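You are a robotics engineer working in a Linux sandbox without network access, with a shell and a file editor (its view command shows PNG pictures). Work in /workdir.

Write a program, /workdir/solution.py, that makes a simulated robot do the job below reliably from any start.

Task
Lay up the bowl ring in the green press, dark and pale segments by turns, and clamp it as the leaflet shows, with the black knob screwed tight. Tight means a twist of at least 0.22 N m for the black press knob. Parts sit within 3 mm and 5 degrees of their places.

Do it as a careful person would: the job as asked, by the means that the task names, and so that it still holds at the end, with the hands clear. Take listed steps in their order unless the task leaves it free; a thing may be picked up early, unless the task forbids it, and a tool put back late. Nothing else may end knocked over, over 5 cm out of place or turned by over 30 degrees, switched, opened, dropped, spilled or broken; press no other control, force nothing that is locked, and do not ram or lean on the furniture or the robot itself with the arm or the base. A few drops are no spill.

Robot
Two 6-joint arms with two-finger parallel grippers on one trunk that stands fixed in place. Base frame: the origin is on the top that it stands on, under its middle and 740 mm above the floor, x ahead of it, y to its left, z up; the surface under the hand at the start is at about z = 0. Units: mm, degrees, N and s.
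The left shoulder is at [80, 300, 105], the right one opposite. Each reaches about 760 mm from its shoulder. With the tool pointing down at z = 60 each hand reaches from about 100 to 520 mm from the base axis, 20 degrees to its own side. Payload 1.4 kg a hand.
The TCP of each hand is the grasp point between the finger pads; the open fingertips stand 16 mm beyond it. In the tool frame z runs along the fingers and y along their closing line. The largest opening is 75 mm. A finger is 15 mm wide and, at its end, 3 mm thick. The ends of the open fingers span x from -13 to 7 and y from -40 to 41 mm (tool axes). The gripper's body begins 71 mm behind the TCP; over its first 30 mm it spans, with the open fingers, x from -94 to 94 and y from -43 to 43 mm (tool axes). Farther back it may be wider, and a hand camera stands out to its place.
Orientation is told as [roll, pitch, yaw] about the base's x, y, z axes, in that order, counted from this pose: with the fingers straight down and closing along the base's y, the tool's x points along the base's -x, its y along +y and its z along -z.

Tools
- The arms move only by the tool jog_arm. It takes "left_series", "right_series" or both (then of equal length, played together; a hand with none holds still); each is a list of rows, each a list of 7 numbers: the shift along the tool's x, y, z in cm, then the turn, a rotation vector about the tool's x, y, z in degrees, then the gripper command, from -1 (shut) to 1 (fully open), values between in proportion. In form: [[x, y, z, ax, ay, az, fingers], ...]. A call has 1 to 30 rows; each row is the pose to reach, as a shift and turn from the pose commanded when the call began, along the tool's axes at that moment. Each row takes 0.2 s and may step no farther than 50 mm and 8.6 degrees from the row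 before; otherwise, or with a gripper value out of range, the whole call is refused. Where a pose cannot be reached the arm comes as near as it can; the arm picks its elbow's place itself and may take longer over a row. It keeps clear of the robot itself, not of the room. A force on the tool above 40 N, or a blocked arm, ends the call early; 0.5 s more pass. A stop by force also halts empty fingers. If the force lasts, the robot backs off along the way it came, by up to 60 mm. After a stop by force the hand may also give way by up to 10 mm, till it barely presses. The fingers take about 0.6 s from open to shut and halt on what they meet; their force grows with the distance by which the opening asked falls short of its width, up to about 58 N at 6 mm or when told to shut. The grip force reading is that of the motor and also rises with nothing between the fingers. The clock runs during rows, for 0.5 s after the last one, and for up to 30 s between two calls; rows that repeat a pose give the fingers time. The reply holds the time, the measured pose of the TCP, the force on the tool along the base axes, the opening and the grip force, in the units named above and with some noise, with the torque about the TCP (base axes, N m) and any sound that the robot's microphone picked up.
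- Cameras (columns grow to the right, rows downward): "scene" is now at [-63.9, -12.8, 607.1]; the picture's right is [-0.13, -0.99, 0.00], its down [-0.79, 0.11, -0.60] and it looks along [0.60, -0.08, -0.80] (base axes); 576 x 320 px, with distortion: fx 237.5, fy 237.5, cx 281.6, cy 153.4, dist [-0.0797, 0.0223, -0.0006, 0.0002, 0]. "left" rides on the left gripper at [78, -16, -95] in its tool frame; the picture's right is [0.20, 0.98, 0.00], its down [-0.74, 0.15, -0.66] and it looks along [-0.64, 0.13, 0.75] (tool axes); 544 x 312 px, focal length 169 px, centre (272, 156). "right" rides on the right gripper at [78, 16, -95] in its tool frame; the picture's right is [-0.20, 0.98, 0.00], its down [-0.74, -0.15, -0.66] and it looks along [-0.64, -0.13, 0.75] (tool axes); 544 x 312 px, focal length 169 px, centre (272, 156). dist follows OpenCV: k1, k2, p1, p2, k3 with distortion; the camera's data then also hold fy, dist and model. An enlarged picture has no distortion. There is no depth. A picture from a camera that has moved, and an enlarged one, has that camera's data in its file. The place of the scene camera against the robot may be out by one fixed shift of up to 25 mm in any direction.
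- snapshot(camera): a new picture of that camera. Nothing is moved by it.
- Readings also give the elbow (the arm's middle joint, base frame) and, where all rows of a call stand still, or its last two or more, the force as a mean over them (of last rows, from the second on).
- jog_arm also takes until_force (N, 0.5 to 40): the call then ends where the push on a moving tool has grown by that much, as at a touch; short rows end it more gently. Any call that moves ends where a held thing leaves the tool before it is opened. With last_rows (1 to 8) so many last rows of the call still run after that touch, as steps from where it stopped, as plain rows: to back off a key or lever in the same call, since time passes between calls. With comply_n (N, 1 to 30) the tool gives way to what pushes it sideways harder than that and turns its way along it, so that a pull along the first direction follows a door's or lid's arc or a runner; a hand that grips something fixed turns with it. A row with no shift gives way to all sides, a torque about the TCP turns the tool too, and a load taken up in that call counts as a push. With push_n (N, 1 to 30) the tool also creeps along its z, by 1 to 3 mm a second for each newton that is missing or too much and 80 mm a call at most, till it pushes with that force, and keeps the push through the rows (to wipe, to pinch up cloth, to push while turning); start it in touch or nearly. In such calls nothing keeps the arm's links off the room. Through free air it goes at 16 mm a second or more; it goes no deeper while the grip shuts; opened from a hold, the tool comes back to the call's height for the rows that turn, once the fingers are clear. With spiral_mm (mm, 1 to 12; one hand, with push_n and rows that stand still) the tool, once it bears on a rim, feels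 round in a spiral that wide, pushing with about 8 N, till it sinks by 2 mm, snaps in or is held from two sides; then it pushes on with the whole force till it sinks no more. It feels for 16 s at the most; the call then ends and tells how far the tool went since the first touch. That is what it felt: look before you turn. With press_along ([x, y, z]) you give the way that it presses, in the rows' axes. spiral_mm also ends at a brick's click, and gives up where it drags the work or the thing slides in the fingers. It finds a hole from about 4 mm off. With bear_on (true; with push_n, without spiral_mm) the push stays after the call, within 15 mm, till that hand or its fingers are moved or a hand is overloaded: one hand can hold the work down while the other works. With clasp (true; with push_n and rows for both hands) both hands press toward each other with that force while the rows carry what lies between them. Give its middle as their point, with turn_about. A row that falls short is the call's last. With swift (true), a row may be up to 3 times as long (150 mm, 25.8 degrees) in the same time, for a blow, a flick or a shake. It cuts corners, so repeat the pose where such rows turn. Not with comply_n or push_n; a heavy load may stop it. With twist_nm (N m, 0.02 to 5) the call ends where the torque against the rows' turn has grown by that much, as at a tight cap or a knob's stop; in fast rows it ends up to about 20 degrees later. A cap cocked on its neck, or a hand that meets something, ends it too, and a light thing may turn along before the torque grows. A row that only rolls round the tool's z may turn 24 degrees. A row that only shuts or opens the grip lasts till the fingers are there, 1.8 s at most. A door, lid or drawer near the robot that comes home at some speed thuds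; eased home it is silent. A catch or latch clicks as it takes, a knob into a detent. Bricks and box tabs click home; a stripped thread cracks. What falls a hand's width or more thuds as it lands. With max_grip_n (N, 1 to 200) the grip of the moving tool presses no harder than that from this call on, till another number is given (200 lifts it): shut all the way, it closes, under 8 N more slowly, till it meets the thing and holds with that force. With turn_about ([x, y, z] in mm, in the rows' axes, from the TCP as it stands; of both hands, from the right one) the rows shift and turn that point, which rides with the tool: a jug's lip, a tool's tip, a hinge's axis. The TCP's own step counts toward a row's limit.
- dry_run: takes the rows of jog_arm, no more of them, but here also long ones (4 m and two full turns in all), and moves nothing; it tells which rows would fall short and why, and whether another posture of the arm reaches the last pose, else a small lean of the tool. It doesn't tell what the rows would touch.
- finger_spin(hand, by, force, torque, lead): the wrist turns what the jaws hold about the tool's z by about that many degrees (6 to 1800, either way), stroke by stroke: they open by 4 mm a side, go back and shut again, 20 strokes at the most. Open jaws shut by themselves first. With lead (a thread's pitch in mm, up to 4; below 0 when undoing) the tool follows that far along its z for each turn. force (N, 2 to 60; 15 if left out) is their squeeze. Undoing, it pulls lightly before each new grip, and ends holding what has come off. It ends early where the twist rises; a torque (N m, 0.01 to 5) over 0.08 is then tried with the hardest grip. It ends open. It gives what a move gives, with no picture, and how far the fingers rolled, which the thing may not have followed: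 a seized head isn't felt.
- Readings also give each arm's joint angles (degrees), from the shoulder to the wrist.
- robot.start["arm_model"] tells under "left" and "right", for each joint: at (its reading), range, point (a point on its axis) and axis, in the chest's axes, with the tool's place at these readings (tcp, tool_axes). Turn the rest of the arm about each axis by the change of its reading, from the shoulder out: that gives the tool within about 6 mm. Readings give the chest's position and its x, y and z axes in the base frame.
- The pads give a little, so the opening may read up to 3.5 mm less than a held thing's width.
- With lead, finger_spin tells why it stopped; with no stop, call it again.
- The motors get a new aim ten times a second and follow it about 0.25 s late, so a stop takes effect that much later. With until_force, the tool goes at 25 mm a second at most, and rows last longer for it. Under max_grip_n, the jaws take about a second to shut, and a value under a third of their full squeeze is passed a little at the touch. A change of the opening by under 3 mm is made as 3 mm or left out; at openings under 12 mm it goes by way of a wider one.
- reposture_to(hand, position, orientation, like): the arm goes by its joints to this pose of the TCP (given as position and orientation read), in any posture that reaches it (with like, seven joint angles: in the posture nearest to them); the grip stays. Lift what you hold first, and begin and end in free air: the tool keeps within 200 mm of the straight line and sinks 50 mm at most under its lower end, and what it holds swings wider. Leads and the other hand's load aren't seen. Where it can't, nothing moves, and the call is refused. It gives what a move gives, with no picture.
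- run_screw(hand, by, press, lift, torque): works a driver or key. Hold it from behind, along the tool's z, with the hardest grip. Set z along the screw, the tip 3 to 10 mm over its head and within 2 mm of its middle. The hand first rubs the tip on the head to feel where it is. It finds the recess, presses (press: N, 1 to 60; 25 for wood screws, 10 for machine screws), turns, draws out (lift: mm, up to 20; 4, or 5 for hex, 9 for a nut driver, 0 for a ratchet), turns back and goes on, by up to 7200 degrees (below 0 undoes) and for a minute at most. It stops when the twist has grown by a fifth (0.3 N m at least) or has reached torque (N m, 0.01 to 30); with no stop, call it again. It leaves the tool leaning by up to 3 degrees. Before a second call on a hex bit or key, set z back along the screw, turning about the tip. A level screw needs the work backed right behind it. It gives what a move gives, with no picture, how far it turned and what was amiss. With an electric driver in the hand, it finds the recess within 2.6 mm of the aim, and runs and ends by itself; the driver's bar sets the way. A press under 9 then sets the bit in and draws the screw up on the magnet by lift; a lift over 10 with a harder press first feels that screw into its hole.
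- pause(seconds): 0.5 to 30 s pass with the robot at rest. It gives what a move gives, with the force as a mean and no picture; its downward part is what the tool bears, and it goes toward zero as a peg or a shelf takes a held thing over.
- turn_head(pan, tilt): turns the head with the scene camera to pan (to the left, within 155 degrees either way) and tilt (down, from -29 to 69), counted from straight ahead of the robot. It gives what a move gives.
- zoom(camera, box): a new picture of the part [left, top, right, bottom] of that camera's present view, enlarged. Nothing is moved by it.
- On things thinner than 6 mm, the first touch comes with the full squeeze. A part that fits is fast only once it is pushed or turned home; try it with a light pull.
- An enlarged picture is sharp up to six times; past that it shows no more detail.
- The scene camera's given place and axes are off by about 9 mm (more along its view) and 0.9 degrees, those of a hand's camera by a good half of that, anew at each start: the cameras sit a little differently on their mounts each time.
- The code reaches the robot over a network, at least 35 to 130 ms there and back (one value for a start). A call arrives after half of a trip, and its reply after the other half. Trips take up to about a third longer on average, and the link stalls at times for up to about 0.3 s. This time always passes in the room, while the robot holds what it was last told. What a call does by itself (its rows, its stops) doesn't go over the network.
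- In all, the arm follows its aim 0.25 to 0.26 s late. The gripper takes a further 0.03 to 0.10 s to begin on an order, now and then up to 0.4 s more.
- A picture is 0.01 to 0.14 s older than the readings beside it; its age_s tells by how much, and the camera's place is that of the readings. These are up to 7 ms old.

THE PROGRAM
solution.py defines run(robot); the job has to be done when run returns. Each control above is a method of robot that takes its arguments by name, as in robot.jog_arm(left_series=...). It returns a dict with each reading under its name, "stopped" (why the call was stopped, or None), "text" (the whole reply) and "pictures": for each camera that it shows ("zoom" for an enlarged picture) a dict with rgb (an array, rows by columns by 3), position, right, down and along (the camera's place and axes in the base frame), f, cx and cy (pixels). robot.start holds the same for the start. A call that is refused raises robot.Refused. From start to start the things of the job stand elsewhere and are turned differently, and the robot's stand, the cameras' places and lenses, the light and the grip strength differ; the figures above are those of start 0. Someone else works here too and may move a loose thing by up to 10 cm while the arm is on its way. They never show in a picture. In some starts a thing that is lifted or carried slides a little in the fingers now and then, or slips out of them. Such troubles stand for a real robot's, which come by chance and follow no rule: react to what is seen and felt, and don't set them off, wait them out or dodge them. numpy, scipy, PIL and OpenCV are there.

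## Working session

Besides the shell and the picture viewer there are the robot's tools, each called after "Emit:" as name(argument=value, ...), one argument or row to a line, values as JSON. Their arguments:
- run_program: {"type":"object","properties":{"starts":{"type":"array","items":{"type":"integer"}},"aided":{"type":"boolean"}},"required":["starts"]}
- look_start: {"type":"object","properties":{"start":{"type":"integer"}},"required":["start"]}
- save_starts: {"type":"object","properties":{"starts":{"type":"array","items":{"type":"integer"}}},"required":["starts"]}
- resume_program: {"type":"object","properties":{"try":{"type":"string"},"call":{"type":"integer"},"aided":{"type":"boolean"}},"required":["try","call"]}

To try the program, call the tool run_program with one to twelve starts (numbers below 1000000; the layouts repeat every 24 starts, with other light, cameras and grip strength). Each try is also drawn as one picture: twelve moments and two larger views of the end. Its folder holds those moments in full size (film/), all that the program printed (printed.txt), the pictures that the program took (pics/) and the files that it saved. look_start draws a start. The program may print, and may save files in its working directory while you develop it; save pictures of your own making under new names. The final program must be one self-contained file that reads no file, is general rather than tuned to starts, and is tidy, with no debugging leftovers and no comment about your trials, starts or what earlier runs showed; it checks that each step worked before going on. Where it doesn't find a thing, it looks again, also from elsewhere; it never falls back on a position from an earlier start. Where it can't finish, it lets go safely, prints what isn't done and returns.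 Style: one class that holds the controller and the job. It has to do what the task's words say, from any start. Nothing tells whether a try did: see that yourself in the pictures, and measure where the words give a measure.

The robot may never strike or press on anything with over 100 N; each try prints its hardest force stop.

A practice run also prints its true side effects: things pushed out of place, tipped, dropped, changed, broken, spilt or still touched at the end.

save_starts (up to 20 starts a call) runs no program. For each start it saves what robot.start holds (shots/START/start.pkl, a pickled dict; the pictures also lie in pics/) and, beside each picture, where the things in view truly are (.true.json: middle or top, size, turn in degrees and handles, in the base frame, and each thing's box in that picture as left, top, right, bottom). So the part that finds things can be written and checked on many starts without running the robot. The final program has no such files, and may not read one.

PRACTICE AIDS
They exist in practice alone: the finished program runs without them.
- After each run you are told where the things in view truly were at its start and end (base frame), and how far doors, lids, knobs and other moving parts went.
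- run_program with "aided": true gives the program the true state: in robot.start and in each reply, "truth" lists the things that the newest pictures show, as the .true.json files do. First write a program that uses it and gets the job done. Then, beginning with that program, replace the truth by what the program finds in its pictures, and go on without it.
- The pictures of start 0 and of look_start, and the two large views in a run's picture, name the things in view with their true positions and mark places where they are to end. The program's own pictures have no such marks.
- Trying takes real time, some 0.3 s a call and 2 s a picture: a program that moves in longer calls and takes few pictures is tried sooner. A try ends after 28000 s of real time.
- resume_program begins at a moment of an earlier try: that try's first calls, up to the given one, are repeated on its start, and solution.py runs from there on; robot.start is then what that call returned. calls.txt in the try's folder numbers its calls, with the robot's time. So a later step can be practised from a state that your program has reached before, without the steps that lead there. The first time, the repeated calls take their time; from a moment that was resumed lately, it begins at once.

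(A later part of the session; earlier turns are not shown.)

```bash
cd /workdir && sed -n 255,300p src/50_class.py; cat src/70_job.py
```

```text
        self._follow(arm, path[0 if lift[0] else 1:], hold)

    def _park(self, arm):
        """Raise the arm and swing it out of the way of the other and of the scene camera."""
        if not arm.parked:
            self._get_in_step(arm)
            rest = np.array([60 if arm.side == 'left' else -60, -10, 85, 75, 90, 0])
            up = arm.joints + self._dip(arm, self._tool(arm), min(0, self._tool(arm)[2, 3] - 200)).clip(-40, 0)
            arm.grip = arm.grip if arm.load else 75.0
            self._steer(arm, [up, np.r_[(2 * up[0] + rest[0]) / 3, (up[1:] + 3 * rest[1:]) / 4], rest])
            arm.parked = True

    # ---------------------------------------------------------------------------------- looking

    def _zoom(self, camera, T, points):
        """An enlarged picture that holds these points, from a camera at pose T."""
        lens = self.lenses[camera]
        size = np.array(lens['rgb'].shape[1::-1])
        flat = project(Record(T=T, f=1, centre=0), points).clip(-2, 2)
        square = np.minimum((flat ** 2).sum(1, keepdims=True), 1.5)
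        k1, k2 = lens.get('dist', (0, 0))[:2]
        pixels = (flat * (1 + k1 * square + k2 * square ** 2) * lens['f'] + [lens['cx'], lens['cy']]).clip(0, size)
        half = size / 2 * np.clip((np.ptp(pixels, axis=0) / size).max(), 1 / 6, 0.98)
        middle = np.clip((pixels.min(0) + pixels.max(0)) / 2, half, size - half)
        box = np.round(np.r_[middle - half, middle + half]).astype(int).tolist()
        return self.robot.zoom(camera=camera, box=box)['pictures']['zoom']

    def _scene_view(self, points):
        picture = self._zoom('scene', self.head.fix @ self.head.T, points)
        view = make_view(picture, self.head.fix @ camera_pose(picture), self.white['scene'])
        for arm in self.arms:
            chain = np.array([SHOULDER[arm.side] * [1, 1, 0], SHOULDER[arm.side], arm.elbow,
                              *moved(self._tool(arm), np.array([WRIST, -30 * Z]))])
            links = [(ends[:, None] + cylinder(40, -40, 40, 15, 8)).reshape(-1, 3) for ends in np.stack([chain[:-1], chain[1:]], 1)]
            view.free &= 1 - fill(np.zeros_like(view.free), [project(view, link) for link in links])
        return view

    def _hand_view(self, arm, points):
        """A picture of these points from the hand's camera, with its fingers masked."""
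        mount = nudged(arm.mount, arm.model[6:12])
        picture = self._zoom(arm.side, self._tool(arm) @ mount, points)
        arm.joints = inverse(arm.side, camera_pose(picture) @ inv(arm.mount))
        view = make_view(picture, self._tool(arm) @ mount, self.white[arm.side])
        view.mount = mount
        view.blockers = [(FINGER, self._tool(arm) @ finger) for finger in finger_poses(arm.opening)]
        width = int(view.f / 45) * 2 + 1
    # --------------------------------------------------------------------------------- handling

    def _candidates(self, kind):
        """The likeliest loose parts of a kind, no more than are still wanted."""
        return sorted((part for part in self.loose if part.kind == kind), key=lambda part: -part.merit)[:self._missing(kind)]

    def _look_at(self, arm, point, radius, kind):
        """Renew the loose parts round a point with a hand's camera, if the arm can get a view of it."""
        for distance in (230, 300, 380):
            choices = np.array(self._viewpoints(arm, point, distance, 30))
            if len(choices):
                slant = tilt(unit((self._tool(arm, choices) @ arm.mount)[:, :3, 3] - point))
                arm.grip = 75.0
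                self._travel(arm, choices[np.argmin(slant + 0.3 * abs(choices - arm.joints).max(1))], hold=4)
                self._inspect(arm, point, radius, kind)
                return

    def _find(self, kind):
        """Loose parts of a kind. If none is known, look with the scene camera and then with the hands."""
        for offset in (0, -35):
            if not self._candidates(kind):
                self._survey()
            patches = [self.board[:3, 3] + [x + offset, y + offset, 20] for x in (-140, 90) for y in (-340, -110, 110, 340)]
            for patch in sorted(patches, key=lambda patch: -abs(patch[1])):
                if not self._candidates(kind):
                    arm = min(self.arms, key=lambda arm: norm(SHOULDER[arm.side] - patch) - 150 * (arm is self.main))
                    self._calibrate(arm)
                    self._look_at(arm, patch, 130, kind)
        if not self._candidates(kind):
            raise RuntimeError(f'no {NAMES[kind]} was found')
        return self._candidates(kind)

    def _approach(self, kind):
        """Choose a part and a grip and bring the hand over it. The plan rests on a look from there."""
        parts, watcher = self._find(kind), None
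        for looks in range(5):
            plan = self._plan(parts, self._places(kind))
            if plan is None:
                self.loose = [part for part in self.loose if not any(part is other for other in parts)]
                raise InterruptedError(f'no way to take the {NAMES[kind]} as it was seen')
            arm, spot = plan.arm, plan.part.T[:3, 3]
            self._calibrate(arm)
            hover = self._raised(arm, plan.tool, 30, back=25)
            if arm is watcher and abs(hover - arm.joints).max() < 12 * looks ** 2:
                return plan
            arm.grip = 75.0
            self._travel(arm, hover, hold=3)
            if plan.part.seen and self._in_press(spot):  # measured against the press already
                self._sight_press(arm, self._press_view(arm))
                return plan
            arm.fix = np.eye(4)
            self._inspect(arm, spot, SOLIDS[kind].radius + 30, kind)
            parts = [part for part in self.loose if part.kind == kind and part.seen and norm(part.T[:3, 3] - spot) < 35]
            if not parts:
                self.loose = [part for part in self.loose if part is not plan.part]
                self.tried.append(plan.tool)
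                self._look_at(arm, spot, 130, kind)
                raise InterruptedError(f'the {NAMES[kind]} is not where it was')
            watcher = arm
        raise InterruptedError(f'no steady view of the {NAMES[kind]}')

    def _take(self, plan):
        """Pinch a part as planned and lift it."""
        arm, tip = plan.arm, shift(TIP * Z)
        before = self._raised(arm, plan.tool, 6, back=20)
        arm.grip = min(75.0, plan.opening)
        self.tried.append(plan.tool)
        self._travel(arm, before, hold=1)
        self._settle(arm, self._tool(arm, before), tip, (3, 6, 3), tries=3)
        self._glide(arm, plan.tool, hold=1)
        self._settle(arm, plan.tool, tip, (1.6, 1.6, 2), tries=6)
        miss = difference(plan.tool @ tip, self._tool(arm) @ tip)
        print('  take', plan.part.kind, plan.width, miss)
        self.loose = [part for part in self.loose if part is not plan.part]
        if norm(miss[:2]) < 4 and -4 < miss[2] < 7:
            self._set_grip(arm, 0, rows=4)
        if abs(arm.opening - plan.width + 1.5) > 4.5 or arm.grip:
            print('  opening', arm.opening)
            self._let_go(arm, plan.opening)
            self._look_at(arm, plan.part.T[:3, 3], 130, plan.part.kind)
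            raise InterruptedError(f'the fingers missed the {NAMES[plan.part.kind]}')
        off = difference(inv(self._tool(arm)) @ plan.tool @ plan.held, plan.held) * [1, 0, 1, 0, 1, 0]
        arm.load = Record(kind=plan.part.kind, T=plan.part.T, width=arm.opening, held=nudged(plan.held, off))
        if plan.part.kind == 'plate' and self.plate_rest is None:
            self.plate_rest = plan.part.T
        self._glide(arm, shift(30 * Z) @ self._tool(arm))
        self._check_load(arm)

    @staticmethod
    def _check_load(arm):
        if arm.opening < arm.load.width - 6:
            raise InterruptedError(f'the {NAMES[arm.load.kind]} slipped out of the fingers')

    def _let_go(self, arm, opening):
        """Take the strain off, open the fingers and draw them away."""
        arm.load = None
        self._steer(arm, [arm.joints])
        self._set_grip(arm, opening)
        tool = self._tool(arm)
        if abs(tool[2, 1]) > 0.5:  # one finger lies under the part
            self._glide(arm, shift(-25 * unit(tool[:3, 2] * [1, 1, 0]) - 2 * Z) @ tool)
        self._glide(arm, shift(22 * Z) @ self._tool(arm) @ shift(-8 * Z))

    def _sight_load(self, arm):
        """Measure how the part sits in the fingers. Returns its pose as the camera has it."""
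        self._check_load(arm)
        load = arm.load
        middle = (self._tool(arm) @ load.held)[:3, 3]
        view = self._hand_view(arm, np.vstack([self._around(middle + up * Z, SOLIDS[load.kind].radius + 4) for up in (-10, 10)]))
        tool = self._tool(arm)
        fit = fit_held(view, load.kind, tool, load.held)
        print('  load', load.kind, round(fit.support, 2), fit.count, difference(inv(tool) @ fit.T, load.held))
        if fit.support < 0.5:
            raise InterruptedError(f'the {NAMES[load.kind]} does not sit in the fingers as it should')
        load.held = inv(tool) @ fit.T
        return inv(view.T) @ fit.T

    def _press_view(self, arm):
        centre = self.press[:3, 3]
        return self._hand_view(arm, np.vstack([self._around(centre + PRESS_FLOOR * Z, PRESS_RADIUS), centre + (STUD_TOP + 8) * Z]))

    def _sight_both(self, arm):
        """Measure the load and the press from one stand of the hand, so that its own errors cancel."""
        in_camera = self._sight_load(arm)
        view = self._press_view(arm)
        view.blockers.append((OPAQUE[arm.load.kind], view.T @ in_camera))
        before = view.T
        seen = self._sight_press(arm, view)
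        print('  press', seen, difference(view.T, before))
        arm.load.held = nudged(arm.mount, arm.model[6:12]) @ in_camera

    def _set_down(self, arm):
        """Put the load on a free spot of the board, after a look at that spot."""
        load, looked_at = arm.load, None
        for _ in range(4):
            rest = self._plan_rest(arm, load, load.held[None], [load.width], np.zeros(1), arm.joints[5:])
            if not rest:
                raise RuntimeError(f'there is no room to set the {NAMES[load.kind]} down')
            _, tool, final, _ = rest
            if looked_at is not None and norm(final[:3, 3] - looked_at) < 25:
                break
            self._travel(arm, self._raised(arm, tool, 55), hold=3)
            self._check_load(arm)
            looked_at = final[:3, 3]
            self._inspect(arm, looked_at, SOLIDS[load.kind].radius + 50, None)
        with suppress(InterruptedError):
            self._sight_load(arm)
        _, tool, final, _ = self._plan_rest(arm, load, load.held[None], [load.width], np.zeros(1), arm.joints[5:]) or rest
        self._travel(arm, self._raised(arm, tool, 18))
        self._glide(arm, shift(3 * Z) @ tool, hold=1)
        self._lean(arm, min(self._tool(arm)[2, 3] - tool[2, 3], 8) + 8)
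        print('  down', difference(tool, self._tool(arm)), round(tilt(-tool[:3, 2])))
        self._check_load(arm)
        if self._tool(arm)[2, 3] > tool[2, 3] + 11:
            raise InterruptedError('something lies in the way')
        self._let_go(arm, load.width + (11 if abs(tool[2, 1]) > 0.5 else 16))
        self.loose.append(Record(kind=load.kind, T=final, merit=GOOD_MERIT[load.kind], seen=False))
        self.transfers += 1

    def _lean(self, arm, depth, aside=np.zeros(3)):
        """Aim the load so much lower by the shoulder, and aside by the wrist. What it meets holds it back softly."""
        J = jacobian(lambda q: self._tool(arm, q) @ arm.load.held, arm.joints)[[0, 1, 5], 3:]
        change = np.r_[0, 0, 0, solve(J.T @ J + 0.05 * np.eye(3), J.T @ aside)] + self._dip(arm, self._tool(arm), depth)
        lead = self._friction(arm, arm.joints) * np.sign(change) * ramp(abs(change), 0.1, 0.25)
        self._steer(arm, [arm.joints + change + lead], hold=1)

    def _goal(self, arm, place):
        """The tool's pose that has the load at a place, as it now sits in the fingers."""
        kind, held = arm.load.kind, arm.load.held
        tools = self._tools_at(kind, place, held)
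        joints = self._joints_for(arm, tools)
        costs = self._place_costs(arm, kind, tools) + abs(joints[:, 5] - arm.joints[5]) / 100
        index, _ = self._cheapest(costs, lambda i: 0 if self._room(tools[i], arm.load.width + 6) > -1 else np.inf)
        if index is None:
            raise InterruptedError(f'the {NAMES[kind]} cannot go to its place in this grip')
        return tools[index]

    def _seat(self, arm, place):
        """Seat the segment in the hand in the press's trough.

        It comes down just inside its place, on the low inner step, and slides outward till it drops
        in against the higher rim. Between neighbours it first comes in from outside, like a wedge.
        """
        outward, load = place[:3, 0], arm.load
        between = any(norm((part.T - place)[:2, 3]) < 55 for part in self.placed + self.loose)

        def miss(label=None):
            error = difference(self._tool(arm) @ load.held, goal @ load.held)
            if label:
                print('   ', label, error[:3] @ place[:3, :3], error[3:] @ place[:3, :3])
            return error[:3] @ place[:3, :3]

        for allowed in (1.4, 1.4, 2.2):
            self._travel(arm, self._raised(arm, shift(18 * between * outward) @ self._goal(arm, place), 32), hold=4)
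            self._sight_both(arm)
            goal = self._goal(arm, place)
            inside = self._tool(arm, self._joints_for(arm, shift(2 * Z - 0.6 * outward) @ goal) + self._dip(arm, goal, -6))
            if between:
                self._settle(arm, shift(18 * outward + 24 * Z) @ inside, load.held, (2.5, 8, 2), tries=3)
                self._glide(arm, shift(18 * outward) @ inside, hold=1)
                self._settle(arm, shift(18 * outward) @ inside, load.held, (1.5, 1.5, 1.2), tries=4)
            if not between or miss()[2] < 13:
                self._glide(arm, inside, hold=1)
                self._settle(arm, inside, load.held, (0.8 if between else 0.6, 2, 1), tries=4 if between else 6)
                self._lean(arm, min(miss('inside')[2], 11) + 2.5)
                for push in (4, 9, 14, -6, 14):
                    out, aside, up = miss()
                    if up > 7:
                        break
                    self._lean(arm, up + 2, (push - out) * outward - aside * place[:3, 1])
                    if miss('after')[2] < 1.4 and push > 0:
                        break
            self._check_load(arm)
            if miss()[2] < allowed:
                break
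            self._glide(arm, shift(30 * Z) @ self._tool(arm))
        else:
            self.ring_checked = False
            raise InterruptedError('the segment does not go down into the trough')
        self._let_go(arm, 32)
        self._note_placed(load.kind, place)
        self.ring_checked = bool(self._missing(load.kind))

    def _note_placed(self, kind, place):
        self.placed.append(Record(kind=kind, T=place))
        self.transfers, self.tried = 0, []

    def _review(self):
        """Look at the ring from three sides. Segments that do not sit in the trough count as loose again."""
        arm, target, views, been = self.main, self.press[:3, 3] + PRESS_FLOOR * Z, [], [Z]
        arm.grip = 75.0
        choices = np.array([joints for distance in (220, 280) for joints in self._viewpoints(arm, target, distance, 25)])
        sides = (self._tool(arm, choices) @ arm.mount)[:, :3, 3] - target
        for _ in range(3):
            novelty = norm(unit(sides)[:, None] - been, axis=2).min(1).clip(0, 0.75)
            best = np.argmax(novelty - abs(choices - arm.joints).max(1) / 1000 - norm(sides, axis=1) / 600)
            been.append(unit(sides[best]))
            self._travel(arm, choices[best], hold=4)
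            view = self._press_view(arm)
            if self._sight_press(arm, view):
                view.blockers += [(PRESS, self.press)] + [(SEGMENT, part.T) for part in self.placed]
                views.append(view)
        print('  views', len(views), np.array(been[1:]).ravel())
        if len(views) < 2:
            raise InterruptedError('the ring could not be made out')
        seated = []
        for part in self.placed:
            others = [Record(**vars(view) | {'blockers': [b for b in view.blockers if b[1] is not part.T]}) for view in views]
            fit = fit_pose(others, SEGMENT, part.T, [2, 2, 2, 6, 6, 4], [6, 3, 2.5, 2.5])
            error = difference(fit.T, part.T)
            print('  review', part.kind, round(fit.support, 2), fit.count, error[:3] @ part.T[:3, :3], error[3:] @ part.T[:3, :3])
            if fit.support > 0.6 and norm(error[:2]) < 2.8 and error[2] < 1.3 and norm(error[3:]) < 3.5:
                seated.append(part)
            else:
                print('  FLAGGED')
                self.loose.append(Record(kind=part.kind, T=fit.T, merit=2, seen=fit.support > 0.6))
        self.placed, self.ring_checked = seated, True

    def _find_stud(self, arm, place):
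        """Set the hole of the part in the hand on the stud's tip. Returns the pose in which it is to end.

        The joints have more play than the hole has round the tip, so the last word is the camera's.
        """
        load, top = arm.load, self._stack_height()
        self._travel(arm, self._raised(arm, shift((STUD_TOP + 8 - top) * Z) @ self._goal(arm, place), 12), hold=4)
        self._sight_both(arm)
        seat = self._goal(arm, place) @ load.held
        mouth = inv(seat) @ shift([*place[:2, 3], top])

        def miss():
            return (self._tool(arm) @ load.held @ mouth)[:3, 3] - [*place[:2, 3], STUD_TOP]

        self._glide(arm, shift((STUD_TOP + 5 - top) * Z) @ seat @ inv(load.held), hold=1)
        for aside in np.vstack([[0, 0], [0, 0], polygon(1.4, 4), polygon(2.4, 6, 30)]):
            for _ in range(4):
                above = shift([*aside, STUD_TOP + 4 - top]) @ seat @ inv(load.held)
                self._settle(arm, above, load.held @ mouth, (0.4, 2, 5), tries=5)
                before = miss()
                self._sight_both(arm)
                print('    aimed', aside, before, miss())
                if norm(miss()[:2] - aside) < 0.7:
                    break
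            self._lean(arm, miss()[2] + 7)
            print('    leaned', miss())
            if miss()[2] < -2.5:
                return seat
            self._lean(arm, -4)
        raise InterruptedError(f'the {NAMES[load.kind]} did not find the stud')

    def _thread(self, arm, place):
        """Slide the plate or the collar in the hand down the stud."""
        load, seat = arm.load, self._find_stud(arm, place)
        for depth in (1, 6, 12):
            self._glide(arm, shift(-depth * Z) @ seat @ inv(load.held), hold=1)
            self._lean(arm, 5)
            self._check_load(arm)
            print('    lowered', difference(self._tool(arm) @ load.held, seat))
            if (self._tool(arm) @ load.held)[2, 3] < seat[2, 3] + 6:
                break
        else:
            self._glide(arm, shift((STUD_TOP + 8 - self._stack_height()) * Z) @ seat @ inv(load.held))
            raise InterruptedError(f'the {NAMES[load.kind]} does not slide down the stud')
        self._let_go(arm, load.width + 16)
        self._note_placed(load.kind, place)
        self._glide(arm, shift(25 * Z) @ self._tool(arm))

    def _swing(self, arm, height, way):
        """The joint angles that swing the hand round the stud, clockwise for way 1, in steps of
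        7.5 degrees and as far as they go. The knob in its grip is at the given height."""
        knob = self._tool(arm) @ arm.load.held
        yaws = np.degrees(np.arctan2(knob[1, 0], knob[0, 0])) - way * 7.5 * np.arange(33)
        joints = self._joints_for(arm, shift([*self.press[:2, 3], height]) @ turn(np.outer(yaws, Z)) @ inv(arm.load.held))
        return joints[:1 + np.cumprod(leeway(joints[1:]) > -1).sum()]

    def _stroke(self, arm, height):
        """Turn the knob in the fingers as far as the wrist goes, or till it is tight. Returns the angle.

        The twist is read at rest, between short moves.
        """
        path, start = self._swing(arm, height, 1)[1:], self._tool(arm)
        while len(path) and arm.twist < TIGHTENING:
            steps = 6 if arm.twist < 0.17 else 2
            self._follow(arm, path[:steps])
            path = path[steps:]
        return (30 - difference(self._tool(arm), start)[5]) % 360 - 30

    def _screw(self, arm, place):
        """Screw down the knob, which the hand holds on the stud's tip, stroke by stroke."""
        load, travel, turned = arm.load, THREAD_TOP - self._stack_height(), 0
        load.held = load.held @ turn(np.degrees(np.arctan2(-load.held[1, 0], load.held[1, 1])) * Z)
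        for _ in range(70):
            height = place[2, 3] + max(0, travel - THREAD_PITCH * turned / 360)
            try:
                turned += self._stroke(arm, height - (3 if turned < 400 else 1))
                print('    stroke', round(turned), arm.twist, arm.joints, arm.opening, self.robot.t)
                if arm.twist >= TIGHTENING:
                    break
                self._set_grip(arm, 68)
                load.held = pose(DOWN, [-6, 0, 1])
                back = self._swing(arm, height, -1)
                self._follow(arm, back[:1 + (len(back) - 1) // 8 * 8], hold=1)  # its six lobes repeat every 8 steps
                self._set_grip(arm, 0, rows=2)
            except InterruptedError as trouble:
                print(f'Turning on: {trouble}.')
                self._get_in_step(arm)
        tight = arm.twist >= TIGHTENING
        self._let_go(arm, 68)
        self._glide(arm, shift(25 * Z) @ self._tool(arm))
        if not tight or turned < 0.7 * 360 * travel / THREAD_PITCH:
            raise RuntimeError('the knob did not screw down tight')
        self._note_placed('knob', place)

    def _empty_hand(self, arm):
        """Set down what a hand still holds, or look for what it has lost."""
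        if arm.load:
            self._get_in_step(arm)
            self._set_grip(arm, 0)
            if arm.opening > arm.load.width - 6:
                self._glide(arm, shift(30 * Z) @ self._tool(arm))
                self._set_down(arm)
            else:
                self._let_go(arm, 20)
                self._survey()

    def _lower_load(self, arm):
        """The last resort: lower what a hand still holds onto what lies under it, and let go."""
        if arm.load:
            self._get_in_step(arm)
            T = self._tool(arm) @ arm.load.held
            self._glide(arm, shift((self._ground(T[:3, 3]) - lowest(SOLIDS[arm.load.kind], T)) * Z) @ self._tool(arm))
            self._let_go(arm, arm.load.width + 16)

    def mark(self, label):
        pass

    def _step(self, kind):
        """Bring one part of a kind to its place, or into a better position for that."""
        for arm in self.arms:
            self._empty_hand(arm)
        if self.main is None:
            self._find_board()
            self._balance_colours()
            self.main = min(self.arms, key=lambda arm: norm(SHOULDER[arm.side][:2] - self.press[:2, 3]))
            self._survey()
        self._calibrate(self.main)
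        if not self.ring_checked:
            self._review()
            return
        plan = self._approach(kind)
        print(kind, plan.arm.side, plan.part.T[:3, 3].round(), 'direct' if plan.place is not None else 'transfer', round(plan.cost, 1), round(tilt(-plan.tool[:3, 2])), getattr(self.robot, 't', 0))
        self._take(plan)
        if plan.place is None:
            self._set_down(plan.arm)
        elif SOLIDS[kind] is SEGMENT:
            self._seat(plan.arm, plan.place)
        elif kind == 'knob':
            self._find_stud(plan.arm, plan.place)
            self.mark('onknob')
            self._screw(plan.arm, plan.place)
        else:
            self._thread(plan.arm, plan.place)

    def _assemble(self):
        """Bring the parts to their places in the leaflet's order."""
        for _ in range(45):
            kind = next(filter(self._missing, SOLIDS), None)
            if kind is None:
                return
            try:
                self.mark(kind)
                self._step(kind)
            except (InterruptedError, self.robot.Refused) as trouble:
                print(f'Starting this step afresh: {trouble}.')
        raise RuntimeError('too many steps went amiss')

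    def do(self):
        try:
            self._assemble()
        except RuntimeError as trouble:
            print(f'Giving up: {trouble}.')
        for arm in self.arms:
            for step in (self._empty_hand, self._lower_load, self._park):
                with suppress(RuntimeError, InterruptedError, self.robot.Refused):
                    step(arm)
        undone = [f'{self._missing(kind)} x {NAMES[kind]}' for kind in SOLIDS if self._missing(kind)]
        print('Not done: ' + ', '.join(undone) + '.' if undone else 'The ring is laid up and clamped.')


def run(robot):
    BowlRingJob(robot).do()
```

```bash
cd /workdir && cat src/10_geo.py src/20_solids.py; cat dev/main_harness.py; cat dev/sm.sh
```

```text
"""Lay up a ten-segment bowl ring in its press and clamp it with plate, collar and knob.

Units are mm, degrees, N and s. A pose is a 4 x 4 matrix. The world frame is the base frame as the
scene camera sees it, levelled on the work board; each arm is calibrated against it on the press.
"""
from contextlib import suppress
from itertools import islice
from types import SimpleNamespace as Record

import cv2
import numpy as np
from numpy.linalg import inv, norm, solve
from scipy.spatial import ConvexHull
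from scipy.spatial.transform import Rotation

# ---------------------------------------------------------------------------------- rigid motions

X, Y, Z = np.eye(3)
DOWN = np.diag([-1.0, 1.0, -1.0])  # the tool's axes at roll = pitch = yaw = 0


def pose(axes=np.eye(3), at=(0, 0, 0)):
    axes, at = np.asarray(axes), np.asarray(at)
    T = np.zeros(np.broadcast_shapes(axes.shape[:-2], at.shape[:-1]) + (4, 4))
    T[..., :3, :3], T[..., :3, 3], T[..., 3, 3] = axes, at, 1
    return T


def turn(vector):
    return pose(Rotation.from_rotvec(vector, degrees=True).as_matrix())


def shift(vector):
    return pose(at=vector)


def turn_vector(T):
    return Rotation.from_matrix(T[..., :3, :3]).as_rotvec(degrees=True)


def moved(T, points):
    return points @ np.swapaxes(T[..., :3, :3], -1, -2) + T[..., None, :3, 3]


def difference(A, B):
    """The shift and the turn, both along the world's axes, that lead from pose B to pose A."""
    return np.concatenate([A[..., :3, 3] - B[..., :3, 3], turn_vector(A @ inv(B))], -1)


def nudged(T, step):
    """Pose T after a shift and a turn about its own origin, as `difference` gives them."""
    return pose(turn(step[..., 3:])[..., :3, :3] @ T[..., :3, :3], T[..., :3, 3] + step[..., :3])


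def tilt(direction):
    """The angle between a direction and the vertical."""
    return np.degrees(np.arccos(np.clip(direction[..., 2], -1, 1)))


def unit(vector):
    return vector / (norm(vector, axis=-1, keepdims=True) + 1e-12)


def ramp(value, zero, one):
    return np.clip((value - zero) / (one - zero), 0, 1)


# --------------------------------------------------------------------------------- arm kinematics

SHOULDER = {'left': np.array([60, 300, 105.1]), 'right': np.array([60, -300, 105.1])}
UPPER_ARM, FOREARM, WRIST_LINK, FOREARM_BEND = 264.0, 252.25, 74.0, np.radians(13.76)
WRIST = np.array([-44, 0, -166.3])  # where the last two axes meet, in the tool frame
JOINT_RANGE = np.array([[-88, 88], [-60, 110], [34, 170], [-86, 86.5], [10, 170], [-116, 116]])
MAST_RADIUS = 60.0


def mirrored(side, joints):
    """The left arm's joint angles are counted here as on the right arm; this converts either way."""
    return joints * [-1, 1, 1, 1, -1, -1] + [0, 0, 0, 0, 180, 0] if side == 'left' else joints


def forward(side, joints):
    """The tool's pose at the given joint angles."""
    a, b, c, d, e, f = np.radians(np.moveaxis(joints, -1, 0))[..., None]
    out, across = np.cos(a) * X + np.sin(a) * Y, np.cos(a) * Y - np.sin(a) * X
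    upper, fore, link = (np.sin(t) * out + np.cos(t) * Z for t in (b, b + c - FOREARM_BEND, b + c + d))
    z = np.cos(e) * across + np.sin(e) * link
    x = np.cross(across, link)
    x = np.cos(f) * x + np.sin(f) * np.cross(z, x)
    axes = np.stack([x, np.cross(z, x), z], -1)
    wrist = SHOULDER[side] + 20 * out + UPPER_ARM * upper + FOREARM * fore + WRIST_LINK * link
    return pose(axes, wrist - axes @ WRIST)


def inverse(side, T):
    """The joint angles that give a pose of the tool, whether or not they lie within their ranges."""
    def dot(u, v):
        return (u * v).sum(-1, keepdims=True)

    x, z = T[..., :3, 0], T[..., :3, 2]
    wrist = T[..., :3, 3] + T[..., :3, :3] @ WRIST - SHOULDER[side]
    a = np.arctan2(wrist[..., 1:2], wrist[..., :1])
    out, across = np.cos(a) * X + np.sin(a) * Y, np.cos(a) * Y - np.sin(a) * X
    pitch = np.arctan2(dot(z, out), z[..., 2:]) % (2 * np.pi)
    link = np.sin(pitch) * out + np.cos(pitch) * Z
    x0 = np.cross(across, link)
    reach, height = dot(wrist - WRIST_LINK * link, out) - 20, (wrist - WRIST_LINK * link)[..., 2:]
    cosine = (reach ** 2 + height ** 2 - UPPER_ARM ** 2 - FOREARM ** 2) / (2 * UPPER_ARM * FOREARM)
    c = np.arccos(np.clip(cosine, -1, 1))
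    b = np.arctan2(reach, height) - np.arctan2(FOREARM * np.sin(c), UPPER_ARM + FOREARM * cosine)
    c = c + FOREARM_BEND
    e = np.arccos(np.clip(dot(z, across), -1, 1))
    f = np.arctan2(dot(x, np.cross(z, x0)), dot(x, x0))
    return np.degrees(np.concatenate([a, b, c, pitch - b - c, e, f], -1))


def fold_room(joints):
    """How much further the elbow can fold before the hand meets the arm."""
    return 149 + 6 * ramp(abs(joints[..., 5]), 40, 85) - joints[..., 2] - 0.3 * joints[..., 3]


def leeway(joints):
    """How far the joint nearest to the end of its range is from it; negative if out of reach."""
    return np.minimum(np.minimum(joints - JOINT_RANGE[:, 0], JOINT_RANGE[:, 1] - joints).min(-1), fold_room(joints))


def in_range(joints, beyond=0.0):
    """The nearest joint angles that lie no more than so far beyond their ranges."""
    joints = np.clip(joints, JOINT_RANGE[:, 0] - beyond, JOINT_RANGE[:, 1] + beyond)
    joints[..., 2] += np.minimum(fold_room(joints) + beyond, 0)
    return joints


def jacobian(function, at, step=0.01):
    """How the pose(s) that a function returns change with each of its parameters."""
    here = function(at)
    return np.stack([difference(function(at + d), here) / step for d in np.eye(at.shape[-1]) * step], -1)


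# ------------------------------------------------------------------------------------ the things

BOARD_SIZE, BOARD_TOP = np.array([340, 700]), 14.0
PRESS_RADIUS, PRESS_FLOOR, RIM_HEIGHT, STEP_HEIGHT = 92.0, 27.5, 5.0, 3.0
STUD_RADIUS, THREAD_TOP, STUD_TOP, THREAD_PITCH = 4.0, 91.5, 100.0, 1.25
RING_RADIUS = 64.0  # from the stud to the middle of a seated segment
HOLE_RADIUS, HUB_RADIUS = 4.2, 17.0


def polygon(radius, count, phase=0.0):
    angles = np.radians(phase + np.arange(count) * 360 / count)
    return radius * np.c_[np.cos(angles), np.sin(angles)]


def prism(outline, bottom, top):
    return np.vstack([np.c_[outline, np.full(len(outline), z)] for z in (bottom, top)])


def cylinder(radius, bottom, top, chamfer=0.0, count=24):
    rings = [prism(polygon(radius, count), bottom + chamfer, top - chamfer)]
    return np.vstack(rings + [prism(polygon(radius - chamfer, count), bottom, top)] * bool(chamfer))


def make_solid(pieces, gap, holes=(), keep=None):
    """A solid made of convex pieces, with points along its edges and the faces that meet there.

    `holes` are (height, way it faces) of the mouths of its bore; `keep` selects among the edges.
    """
    hulls, edges = [], []
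    for number, corners in enumerate(pieces):
        hull = ConvexHull(corners)
        hulls.append(np.unique(hull.equations.round(5), axis=0))
        normals = hull.equations[:, :3]
        for face, k in np.ndindex(hull.neighbors.shape):
            other = hull.neighbors[face, k]
            if other > face and normals[face] @ normals[other] < 0.9999:
                a, b = corners[np.delete(hull.simplices[face], k)]
                count = max(1, round(norm(b - a) / gap))
                edges += [[*(a + (b - a) * (i + 0.5) / count), *unit(b - a), *normals[face], *normals[other], number]
                          for i in range(count)]
    for height, way in holes:
        edges += [[*(HOLE_RADIUS * out), height, -out[1], out[0], 0, 0, 0, way, 0, 0, way, -1]
                  for out in polygon(1, 32)]
    points, along, face_a, face_b, piece = np.split(np.array(edges), [3, 6, 9, 12], axis=1)
    piece = piece[:, 0]
    use = np.ones(len(points), bool) if keep is None else keep(points, along)
    for number, planes in enumerate(hulls):
        use &= (piece == number) | (piece < 0) | (outside(planes, points - 0.4 * unit(face_a + face_b)) > -0.1)
    sharp = ((face_a * face_b).sum(1) < 0.9) | (piece < 0)
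    return Record(pieces=pieces, hulls=hulls, points=points[use], along=along[use], face_a=face_a[use],
                  face_b=face_b[use], piece=piece[use], sharp=sharp[use], radius=norm(points, axis=1).max())


def outside(planes, points):
    """How far points lie outside a convex piece (a lower bound; negative inside)."""
    return (points @ planes[:, :3].T + planes[:, 3]).max(-1)


def make_press(contents=()):
    """The press, with the convex pieces that lie in it. Only its edges round the stud are used."""
    def decagon(apothem):
        return polygon(apothem / np.cos(np.radians(18)), 10, 18)

    def distinct(points, along):
        radius = norm(points[:, :2], axis=1)
        round_the_stud = abs((unit(points[:, :2]) * along[:, :2]).sum(1)) < 0.5
        return (radius < 10) | round_the_stud & (abs(along[:, 2]) < 0.5) & (points[:, 2] > BOARD_TOP + 1)

    inner, outer = decagon(75.7), decagon(83.0)
    rim = [prism([inner[i - 1], inner[i], outer[i], outer[i - 1]], PRESS_FLOOR, PRESS_FLOOR + RIM_HEIGHT)
           for i in range(10)]
    return make_solid([cylinder(PRESS_RADIUS, BOARD_TOP, PRESS_FLOOR, count=40),
                       prism(decagon(52.3), PRESS_FLOOR, PRESS_FLOOR + STEP_HEIGHT),
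                       cylinder(STUD_RADIUS, PRESS_FLOOR + STEP_HEIGHT, THREAD_TOP),
                       cylinder(STUD_RADIUS - 1, THREAD_TOP, STUD_TOP), *rim, *contents], 4, keep=distinct)


def leanings(tilts, count):
    """Level, and each of the tilts toward so many sides."""
    return [np.eye(4)] + [turn(angle * np.r_[way, 0]) for angle in tilts for way in polygon(1, count)]


def spins(span, step):
    return [turn(angle * Z) for angle in np.arange(0, span, step)]


BOARD = make_solid([prism(BOARD_SIZE / 2 * [[1, 1], [-1, 1], [-1, -1], [1, -1]], 0, BOARD_TOP)], 8,
                   keep=lambda points, along: points[:, 2] > BOARD_TOP - 0.1)
PRESS = make_press()
PRESS_BASE = make_solid(PRESS.pieces[:1], 4)

# A segment's x points out of the ring and its y along it. `rests` are the ways a part can lie on
# a level top, `guesses` the attitudes that a picture is searched for.
SEGMENT = make_solid([prism([[10.9, -24], [10.9, 24], [-10.9, 16.95], [-10.9, -16.95]], -10.9, 10.9)], 2)
SEGMENT.rests = [np.eye(4), turn(90 * Y), turn(-90 * Y), turn(90 * X) @ turn(-18 * Z)]
SEGMENT.guesses = np.array([lean @ spin @ rest for lean in leanings([27], 6) for rest in SEGMENT.rests[:3]
                            for spin in spins(360 if rest[2, 2] > 0.5 else 180, 15)]
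                           + [spin @ SEGMENT.rests[3] for spin in spins(360, 15)])
COLLAR = make_solid([cylinder(13, -5, 5, 0.7)], 2, holes=[(5, 1), (-5, -1)])
COLLAR.guesses = np.array(leanings([22, 45, 67, 90], 16))
KNOB = make_solid([cylinder(16.5, -3, 11, 1.2), cylinder(11, -11, -3, 0.5)]
                  + [cylinder(6.5, -3, 11, 1.5, 18) + np.r_[at, 0] for at in polygon(15.5, 6)], 3,
                  holes=[(11, 1), (-11, -1)])
KNOB.guesses = np.array([lean @ spin for lean in leanings([20], 8) + [turn(180 * X)] for spin in spins(60, 15)]
                        + [heading @ turn(angle * X) @ spin for angle in (38, 55, 72, 90, 115)
                           for heading in spins(360, 15) for spin in spins(60, 30)])
PLATE = make_solid([cylinder(78, -12, -4), cylinder(HUB_RADIUS, -4, 12, 0.8, 32)], 3, holes=[(12, 1)])
PLATE.guesses = np.eye(4)[None]
SOLIDS = {'dark': SEGMENT, 'pale': SEGMENT, 'plate': PLATE, 'collar': COLLAR, 'knob': KNOB}
OPAQUE = SOLIDS | {'plate': make_solid(PLATE.pieces[1:], 3)}  # what of each part hides other things
NAMES = {'dark': 'dark segment', 'pale': 'pale segment', 'plate': 'clear plate', 'collar': 'brass collar',
         'knob': 'black knob'}

# A finger in the tool frame, with its pad at y = 0: (z, x from, x to, thickness) from the tip back.
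FINGER_SECTIONS = np.array([[16, -5.5, 6.5, 2], [-20, -37, 6.5, 6], [-45, -62, 7, 15], [-66, -95, 8, 23]])
FINGER = make_solid([np.array([[x, y, z] for z, x0, x1, thick in FINGER_SECTIONS[i:i + 2]
                               for x in (x0, x1) for y in (0, thick)]) for i in range(3)], 4)


def finger_poses(opening):
    """The two fingers in the tool frame; the second is the mirror image of the first."""
    return [mirror @ shift(opening / 2 * Y) for mirror in (np.eye(4), np.diag([1.0, -1, 1, 1]))]


import sys; sys.path.insert(0,'/workdir/dev')
from harness import *
import job,os,json
def run(robot):
    R=Rec(robot); keep_code(); cfg=json.load(open('/workdir/dev/cfg.json')); sys.stdout=open('out.txt','w',buffering=1)
    try:
        if cfg.get('state'):
            j=job.BowlRingJob.__new__(job.BowlRingJob); j.__dict__.update(pickle.load(open(cfg['state'],'rb'))); j.robot=R
            base=int(cfg['state'].split('_')[-1][:-4]); json.dump(cfg,open('cfg.json','w'))
        else: j=job.BowlRingJob(R); base=0
        def mark(label):
            d={k:v for k,v in vars(j).items() if k not in('robot','mark')}; pickle.dump(d,open(f'state_{label}_{base+len(R.log)-1}.pkl','wb'))
        j.mark=mark
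        try:
            if cfg.get('code'): exec(open(cfg['code']).read(),dict(vars(job),j=j,R=R))
            elif cfg.get("state"): j.do()
            else: j.do()
        except RuntimeError as e: print('END',e)
        except BaseException: print(traceback.format_exc()); raise
    finally: R.save(); sys.stdout=sys.__stdout__
#!/bin/sh
# summary of a run: troubles only, with the step before
for d in /workdir/runs/$1_start*; do echo "== $(basename $d) $(grep -cE '^(dark|pale|plate|collar|knob) ' $d/out.txt) picks, $(grep -c ' transfer ' $d/out.txt) transfers"
grep -E "^(dark|pale|plate|collar|knob|Starting|Giving|Not done|The ring|Turning|Trace)|FLAG" $d/out.txt | grep -B1 -E "^(Starting|Giving|Not done|The ring|Turning|Trace)|FLAG" | grep -v '^--' | cut -c1-150 | uniq -c | head -${2:-24}; done
```

```bash
cd /workdir && sed -n 226,258p src/50_class.py; tail -8 src/20_solids.py; cat src/40_grips.py; cat dev/t7.py; ls runs | tail -12
```

```text
    def _travel(self, arm, goal, hold=0):
        """Go to these joint angles through free air, the shoulder lifting the hand over what is in the way."""
        for other in self.arms:
            if other is not arm:
                self._park(other)
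        self._get_in_step(arm)
        arm.stiction[:] = 0
        load = arm.load and (SOLIDS[arm.load.kind], arm.load.held)

        def room(joints):
            return self._room(self._tool(arm, joints), max(arm.opening, arm.grip), load)

        ends = self._tool(arm, np.linspace(arm.joints, goal, 9))
        steps = difference(ends[1:], ends[:-1])
        count = int(np.maximum(norm(steps[:, :3], axis=1) / 40, norm(steps[:, 3:], axis=1) / 7.5).sum()) + 1
        share = np.linspace(0, 1, count + 1)
        wanted = np.minimum(22, min(room(arm.joints), room(goal)) - 1 + 5 * np.minimum(share, 1 - share) * count)
        for tuck in (0, 8, 16):
            path = arm.joints + np.outer(share, goal - arm.joints) + tuck * np.outer(np.sin(np.pi * share), [0, -1, 1.2, 0, 0, 0])
            corners = moved(self._tool(arm, path), np.vstack([BODY.pieces[0], [0, 0, TIP]]))
            if count < 3 or self._room_behind(corners[1:-1].reshape(-1, 3)) > min(10, wanted[0]):
                break
        lift = np.zeros(count + 1)
        for i in range(1, count):
            while lift[i] < 30 and room(path[i] - lift[i] * SHOULDER_JOINT) < wanted[i]:
                lift[i] += 2
        lift = (lift - 3 * np.maximum(abs(np.arange(count + 1)[:, None] - np.arange(count + 1)) - 1, 0)).max(1)
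        path = list(path - np.outer(lift, SHOULDER_JOINT)) + [goal] * bool(lift[-1])
        self._follow(arm, path[0 if lift[0] else 1:], hold)

    def _park(self, arm):
        """Raise the arm and swing it out of the way of the other and of the scene camera."""
                               for x in (x0, x1) for y in (0, thick)]) for i in range(3)], 4)


def finger_poses(opening):
    """The two fingers in the tool frame; the second is the mirror image of the first."""
    return [mirror @ shift(opening / 2 * Y) for mirror in (np.eye(4), np.diag([1.0, -1, 1, 1]))]


# ------------------------------------------------------------------------------------------ grips

TIP = 16.0  # from the TCP to the fingertips
BODY = make_solid([prism([[-99, -48], [25, -48], [25, 48], [-99, 48]], -200, -68),
                   prism([[25, -35], [97, -35], [97, 35], [25, 35]], -130, -76)], 14)


def pinches(kind, T):
    """The lines along which a part can be pinched, in its own frame.

    Each is (direction, a point on it, width, the spots of the pad on which that point may lie as
    (x, depth behind the fingertip) with the best first, whether the part can go to its place so).
    """
    if SOLIDS[kind] is SEGMENT:
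        ends = [(Y, 4 * X, 48.4, [(-1, 2), (-1, -1)], False)] if T[2, 0] > 0.7 else []  # else it slips out
        return [(X, 0 * X, 22, [(-4, 0), (-4, -2.5)], True), (Z, 0 * X, 22, [(-4, 1), (-4, -2), (-4, -4)], False)] + ends
    if kind == 'knob':
        return ([(np.r_[way, 0], 4 * Z, 39.9, [(-4, 12), (-4, 9), (-4, 6)], True) for way in polygon(1, 6, 30)[:3]]
                + [(np.r_[way, 0], 4 * Z, 44, [(-2, 9), (-2, 6)], False) for way in polygon(1, 6)[:3]])
    level = unit(np.cross(T[2, :3], Z) + 1e-6 * X)
    diameters = [turn(angle * Z)[:3, :3] @ level for angle in range(0, 180, 15)]
    if kind == 'plate':
        return [(way, 4 * Z, 2 * HUB_RADIUS, [(-1, 5), (-1, 2), (-1, 0)], True) for way in diameters]
    if abs(T[2, 2]) > 0.8:
        return [(way, 0 * X, 26, [(0, 3), (0, 1), (0, -1)], True) for way in diameters]
    return ([(way, 0 * X, 26, [(-1, 6), (-1, 3), (4, 5), (4, 2), (6, 2), (4, 0)], False) for way in diameters]
            + [(Z, 0 * X, 10, [(-2, 3), (-2, 0), (-2, -4)], False)])


def grips(kind, T):
    """Arrays of ways to take a part at pose T: `tool` as the fingers shut, `held` the part's pose in
    the tool once they have turned it square to the pads, `width`, `final` and `cost`."""
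    found = []
    pitch, roll = (a.ravel() for a in np.meshgrid(np.arange(-42, 43, 3.5), [0, -10, 10, -20, 20]))
    for direction, point, width, spots, final in pinches(kind, T):
        across = T[:3, :3] @ direction
        if abs(across[2]) > 0.72:
            continue
        down = unit(across[2] * across - Z)
        for y in (across, -across):
            square = pose(np.c_[np.cross(y, down), y, down], moved(T, point[None])[0]) @ turn(pitch[:, None] * Y)
            for rank, (x, depth) in enumerate(spots):
                back = shift([-x, 0, depth - TIP])
                tool = square @ turn(roll[:, None] * X) @ back
                cost = (tilt(-tool[:, :3, 2]) / 30) ** 2 + (roll / 8) ** 2 + 0.3 * rank
                use = np.flatnonzero((roll == 0) | (kind != 'plate'))
                found += [(tool[use], inv(square[use] @ back) @ T, np.full(len(use), width),
                           np.full(len(use), final), cost[use])]
    return Record(**dict(zip(('tool', 'held', 'width', 'final', 'cost'), map(np.concatenate, zip(*found)))))


def resting_attitudes(kind, T):
    """The attitudes in which a part may be set down: (attitude, cost, the lean from which it
    still falls into it). The one in which it goes to its place is free of cost."""
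    if SOLIDS[kind] is SEGMENT:
        return [(np.eye(4), 0, 27), (turn(180 * X), 0, 27), (turn(90 * Y), 20, 25), (turn(-90 * Y), 20, 25)]
    if kind == 'collar':
        return [(np.eye(4), 0, 48), (turn(180 * X), 0, 48)]
    if kind == 'knob':
        return [(np.eye(4), 0, 24)] + [(turn(90 * X) @ spin, 20, 20) for spin in spins(360, 60)]
    return [(np.eye(4), 0, 0)]


def lowest(solid, T):
    return min(moved(T, piece)[..., 2].min() for piece in solid.pieces)


def distance_to(things, points):
    """The least distance from some points to any of the (solid, pose), up to 40 mm."""
    least = 40.0
    for solid, T in things:
        near = points[norm(points - T[:3, 3], axis=1) < solid.radius + least]
        if len(near):
            local = moved(inv(T), near)
            least = min(least, *(outside(planes, local).min() for planes in solid.hulls))
    return least


# planner feasibility on all layouts, from surveys of the saved starts' truth (approximate attitudes)
from dv import *
import json,glob
def world(s):
    st=pickle.load(open(f'/workdir/shots/{s}/start.pkl','rb')); j=J.BowlRingJob(Record(start=st)); th={}
    for f in glob.glob(f'/workdir/shots/{s}/pics/*.true.json'):
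        for t in json.load(open(f))['things']: th[t['name'],tuple(t['centre'])]=t
    c=[t['centre'] for t in th.values() if 'plate' in t['name']]; p=[t['centre'] for t in th.values() if t['name']=='ring press']
    c=np.array(c[0])-[90,-200,0] if c else np.array(p[0]); c[2]=0
    j.press=shift(c); j.board=shift(c+[30,0,0]); j.main=min(j.arms,key=lambda a:norm(SHOULDER[a.side][:2]-c[:2]))
    for t in th.values():
        if t['name'] not in KIND: continue
        k=KIND[t['name']]; loc=np.array(t['centre'])-j.board[:3,3]; out=np.sign(loc[0])*X if abs(loc[0])-170>abs(loc[1])-350 else np.sign(loc[1])*Y
        R=turn((t['yaw']+90)*Z); tl=t['tilt']
        if k in('dark','pale') and tl>50: R=R@turn(90*(1 if t['centre'][0]%2 else -1)*Y); tl=abs(tl-90)
        T=shift(t['centre'])@turn(tl*np.cross(Z,out))@R
        j.loose.append(Record(kind=k,T=T,seen=True,merit=2))
    for a in j.arms: a.parked=True; a.model[:6]=np.random.default_rng(s+seed).normal(0,1.8,6)*(seed>0)
    return j
seed=int(sys.argv[1])
for s in map(int,sys.argv[2:]) if sys.argv[2:] else range(24):
    j=world(s); out=[]; t0=time.time()
    for kind in('dark','pale','plate','collar','knob'):
        for it in range(14):
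            parts=[p for p in j.loose if p.kind==kind]
            if not parts: break
            p=j._plan(parts,j._places(kind))
            if not p: out.append(f'!{kind}{[q.T[:3,3].round().tolist() for q in parts]}'); break
            tl=tilt(-p.tool[:3,2])
            if p.place is None: r=j._plan_rest(p.arm,p.part,p.held[None],[p.width],np.zeros(1),j._joints_for(p.arm,p.tool)[5:]); out.append(f"{p.arm.side[0].upper()}{tl:.0f}>{tilt(-r[1][:3,2]):.0f}"+("?" if p.cost>24 else "")); p.part.T=r[2]; j.transfers+=1
            else: j.transfers=0; out.append(kind[0]+(f'{tl:.0f}' if tl>5 else '')+(f'({p.cost:.0f})' if p.cost>4 else '')); j.loose=[q for q in j.loose if q is not p.part]; j.placed.append(Record(kind=kind,T=p.place))
    print(s,' '.join(out),f'{time.time()-t0:.0f}s',flush=True)
021_start10
021_start13
021_start17
021_start2
021_start6
021_start8
022_start10
022_start11
022_start18
022_start2
022_start5
022_start8
```

```bash
cd /workdir && dev/sm.sh 022 40; cat dev/harness.py
```

```text
== 022_start10 17 picks, 4 transfers
      1 dark left [344. -88.  28.] direct 0.9 11 112.1
      1 Starting this step afresh: the dark segment is not where it was.
      1 plate left [514. -65.  35.] direct 4.1 35 370.0
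      1 Starting this step afresh: the brass collar is not where it was.
      1 knob left [329. -10.  28.] direct 0.2 1 531.6
      1 The ring is laid up and clamped.
== 022_start11 13 picks, 3 transfers
      1 pale right [368. -67.  27.] direct 0.3 1 341.4
      1 Starting this step afresh: the left arm fell short.
      1 pale left [ 233. -293.   17.] transfer 12.4 42 386.5
      1 Starting this step afresh: the fingers missed the pale segment.
      1 pale right [ 284. -505.   29.] direct 0.3 1 504.7
     29 Starting this step afresh: the clear plate is not where it was.
      1 Giving up: too many steps went amiss.
      1 Not done: 1 x clear plate, 1 x brass collar, 1 x black knob.
== 022_start18 17 picks, 2 transfers
      1 dark left [446. 394.  25.] direct 0.5 1 152.3
      1 Starting this step afresh: the dark segment cannot go to its place in this grip.
      1 plate left [521. -53.  34.] direct 4.0 35 435.8
      1 Starting this step afresh: the left arm stopped in row 6 (left hand): the held thing left the tool; the commanded pose is now the measured one.
      1 knob left [ 396. -115.   28.] direct 3.5 12 572.4
      1 The ring is laid up and clamped.
== 022_start2 15 picks, 4 transfers
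      1 pale left [379. 474.  19.] direct 0.7 19 230.8
      1 Starting this step afresh: the pale segment is not where it was.
      1 plate left [500. -94.  35.] direct 4.6 39 404.7
      1 Starting this step afresh: the right arm stopped in row 17 (right hand): the force on the tool passed its limit at 41 N (the readings are from after t
      1 collar left [625.  33.  14.] transfer 21.5 43 474.4
      1 Starting this step afresh: the fingers missed the brass collar.
      1 collar left [625.  33.  15.] transfer 26.0 43 531.0
      1 Starting this step afresh: the fingers missed the brass collar.
      5 Starting this step afresh: no steady view of the brass collar.
      1 Starting this step afresh: the brass collar is not where it was.
      1 Starting this step afresh: no steady view of the brass collar.
      1 Starting this step afresh: the brass collar is not where it was.
      8 Starting this step afresh: no steady view of the brass collar.
      1 Starting this step afresh: no way to take the brass collar as it was seen.
      1 Starting this step afresh: the brass collar is not where it was.
      1 Starting this step afresh: no way to take the brass collar as it was seen.
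      7 Starting this step afresh: no steady view of the brass collar.
      1 Giving up: too many steps went amiss.
      1 Not done: 1 x brass collar, 1 x black knob.
== 022_start5 18 picks, 4 transfers
      1 dark left [326. 346.  25.] direct 0.1 0 204.2
      1   FLAGGED
      1 pale left [459. 483.  26.] direct 0.2 0 341.6
      1 Starting this step afresh: the pale segment is not where it was.
      1 knob left [328. -15.  25.] direct 0.1 0 673.2
      1 The ring is laid up and clamped.
== 022_start8 17 picks, 4 transfers
      1 knob left [296. -36.  27.] direct 0.9 4 543.6
      1 The ring is laid up and clamped.
"""dev harness: records every call, so that a run can be replayed offline"""
import sys,pickle,time,traceback; sys.path.insert(0,'/workdir/dev')
import numpy as np
np.set_printoptions(precision=1,suppress=True,linewidth=200)
class Rec:
    def __init__(s,robot): s._r=robot; s.start=robot.start; s.Refused=robot.Refused; s.log=[('start',{},robot.start)]; s.t=0; s.truth=robot.start.get('truth')
    def __getattr__(s,name):
        def f(**k):
            r=getattr(s._r,name)(**k); s.log.append((name,k,r)); s.t=r.get('t',s.t); s.truth=r.get('truth',s.truth); return r
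        return f
    def save(s): pickle.dump(s.log,open('log.pkl','wb'))
class Done(BaseException): pass
class Replay:
    class Refused(Exception): pass
    def __init__(s,run):
        import glob; s.log=pickle.load(open(glob.glob(f'/workdir/runs/{run}*/log.pkl')[0],'rb')); s.start=s.log[0][2]; s.i=0; s.t=0; s.truth=s.start.get('truth')
    def __getattr__(s,name):
        def f(**k):
            s.i+=1
            if s.i>=len(s.log) or s.log[s.i][0]!=name: raise Done(f'{s.i} {name}')
            r=s.log[s.i][2]; s.t=r.get('t',s.t); s.truth=r.get('truth',s.truth); return r
        return f
def keep_code():
    import shutil; shutil.copy('/workdir/dev/job.py','job_used.py')
def load_code(run):
    import glob,importlib.util
    sp=importlib.util.spec_from_file_location('job',glob.glob(f'/workdir/runs/{run}*/job_used.py')[0]); m=importlib.util.module_from_spec(sp); sys.modules['job']=m; sp.loader.exec_module(m); return m
```

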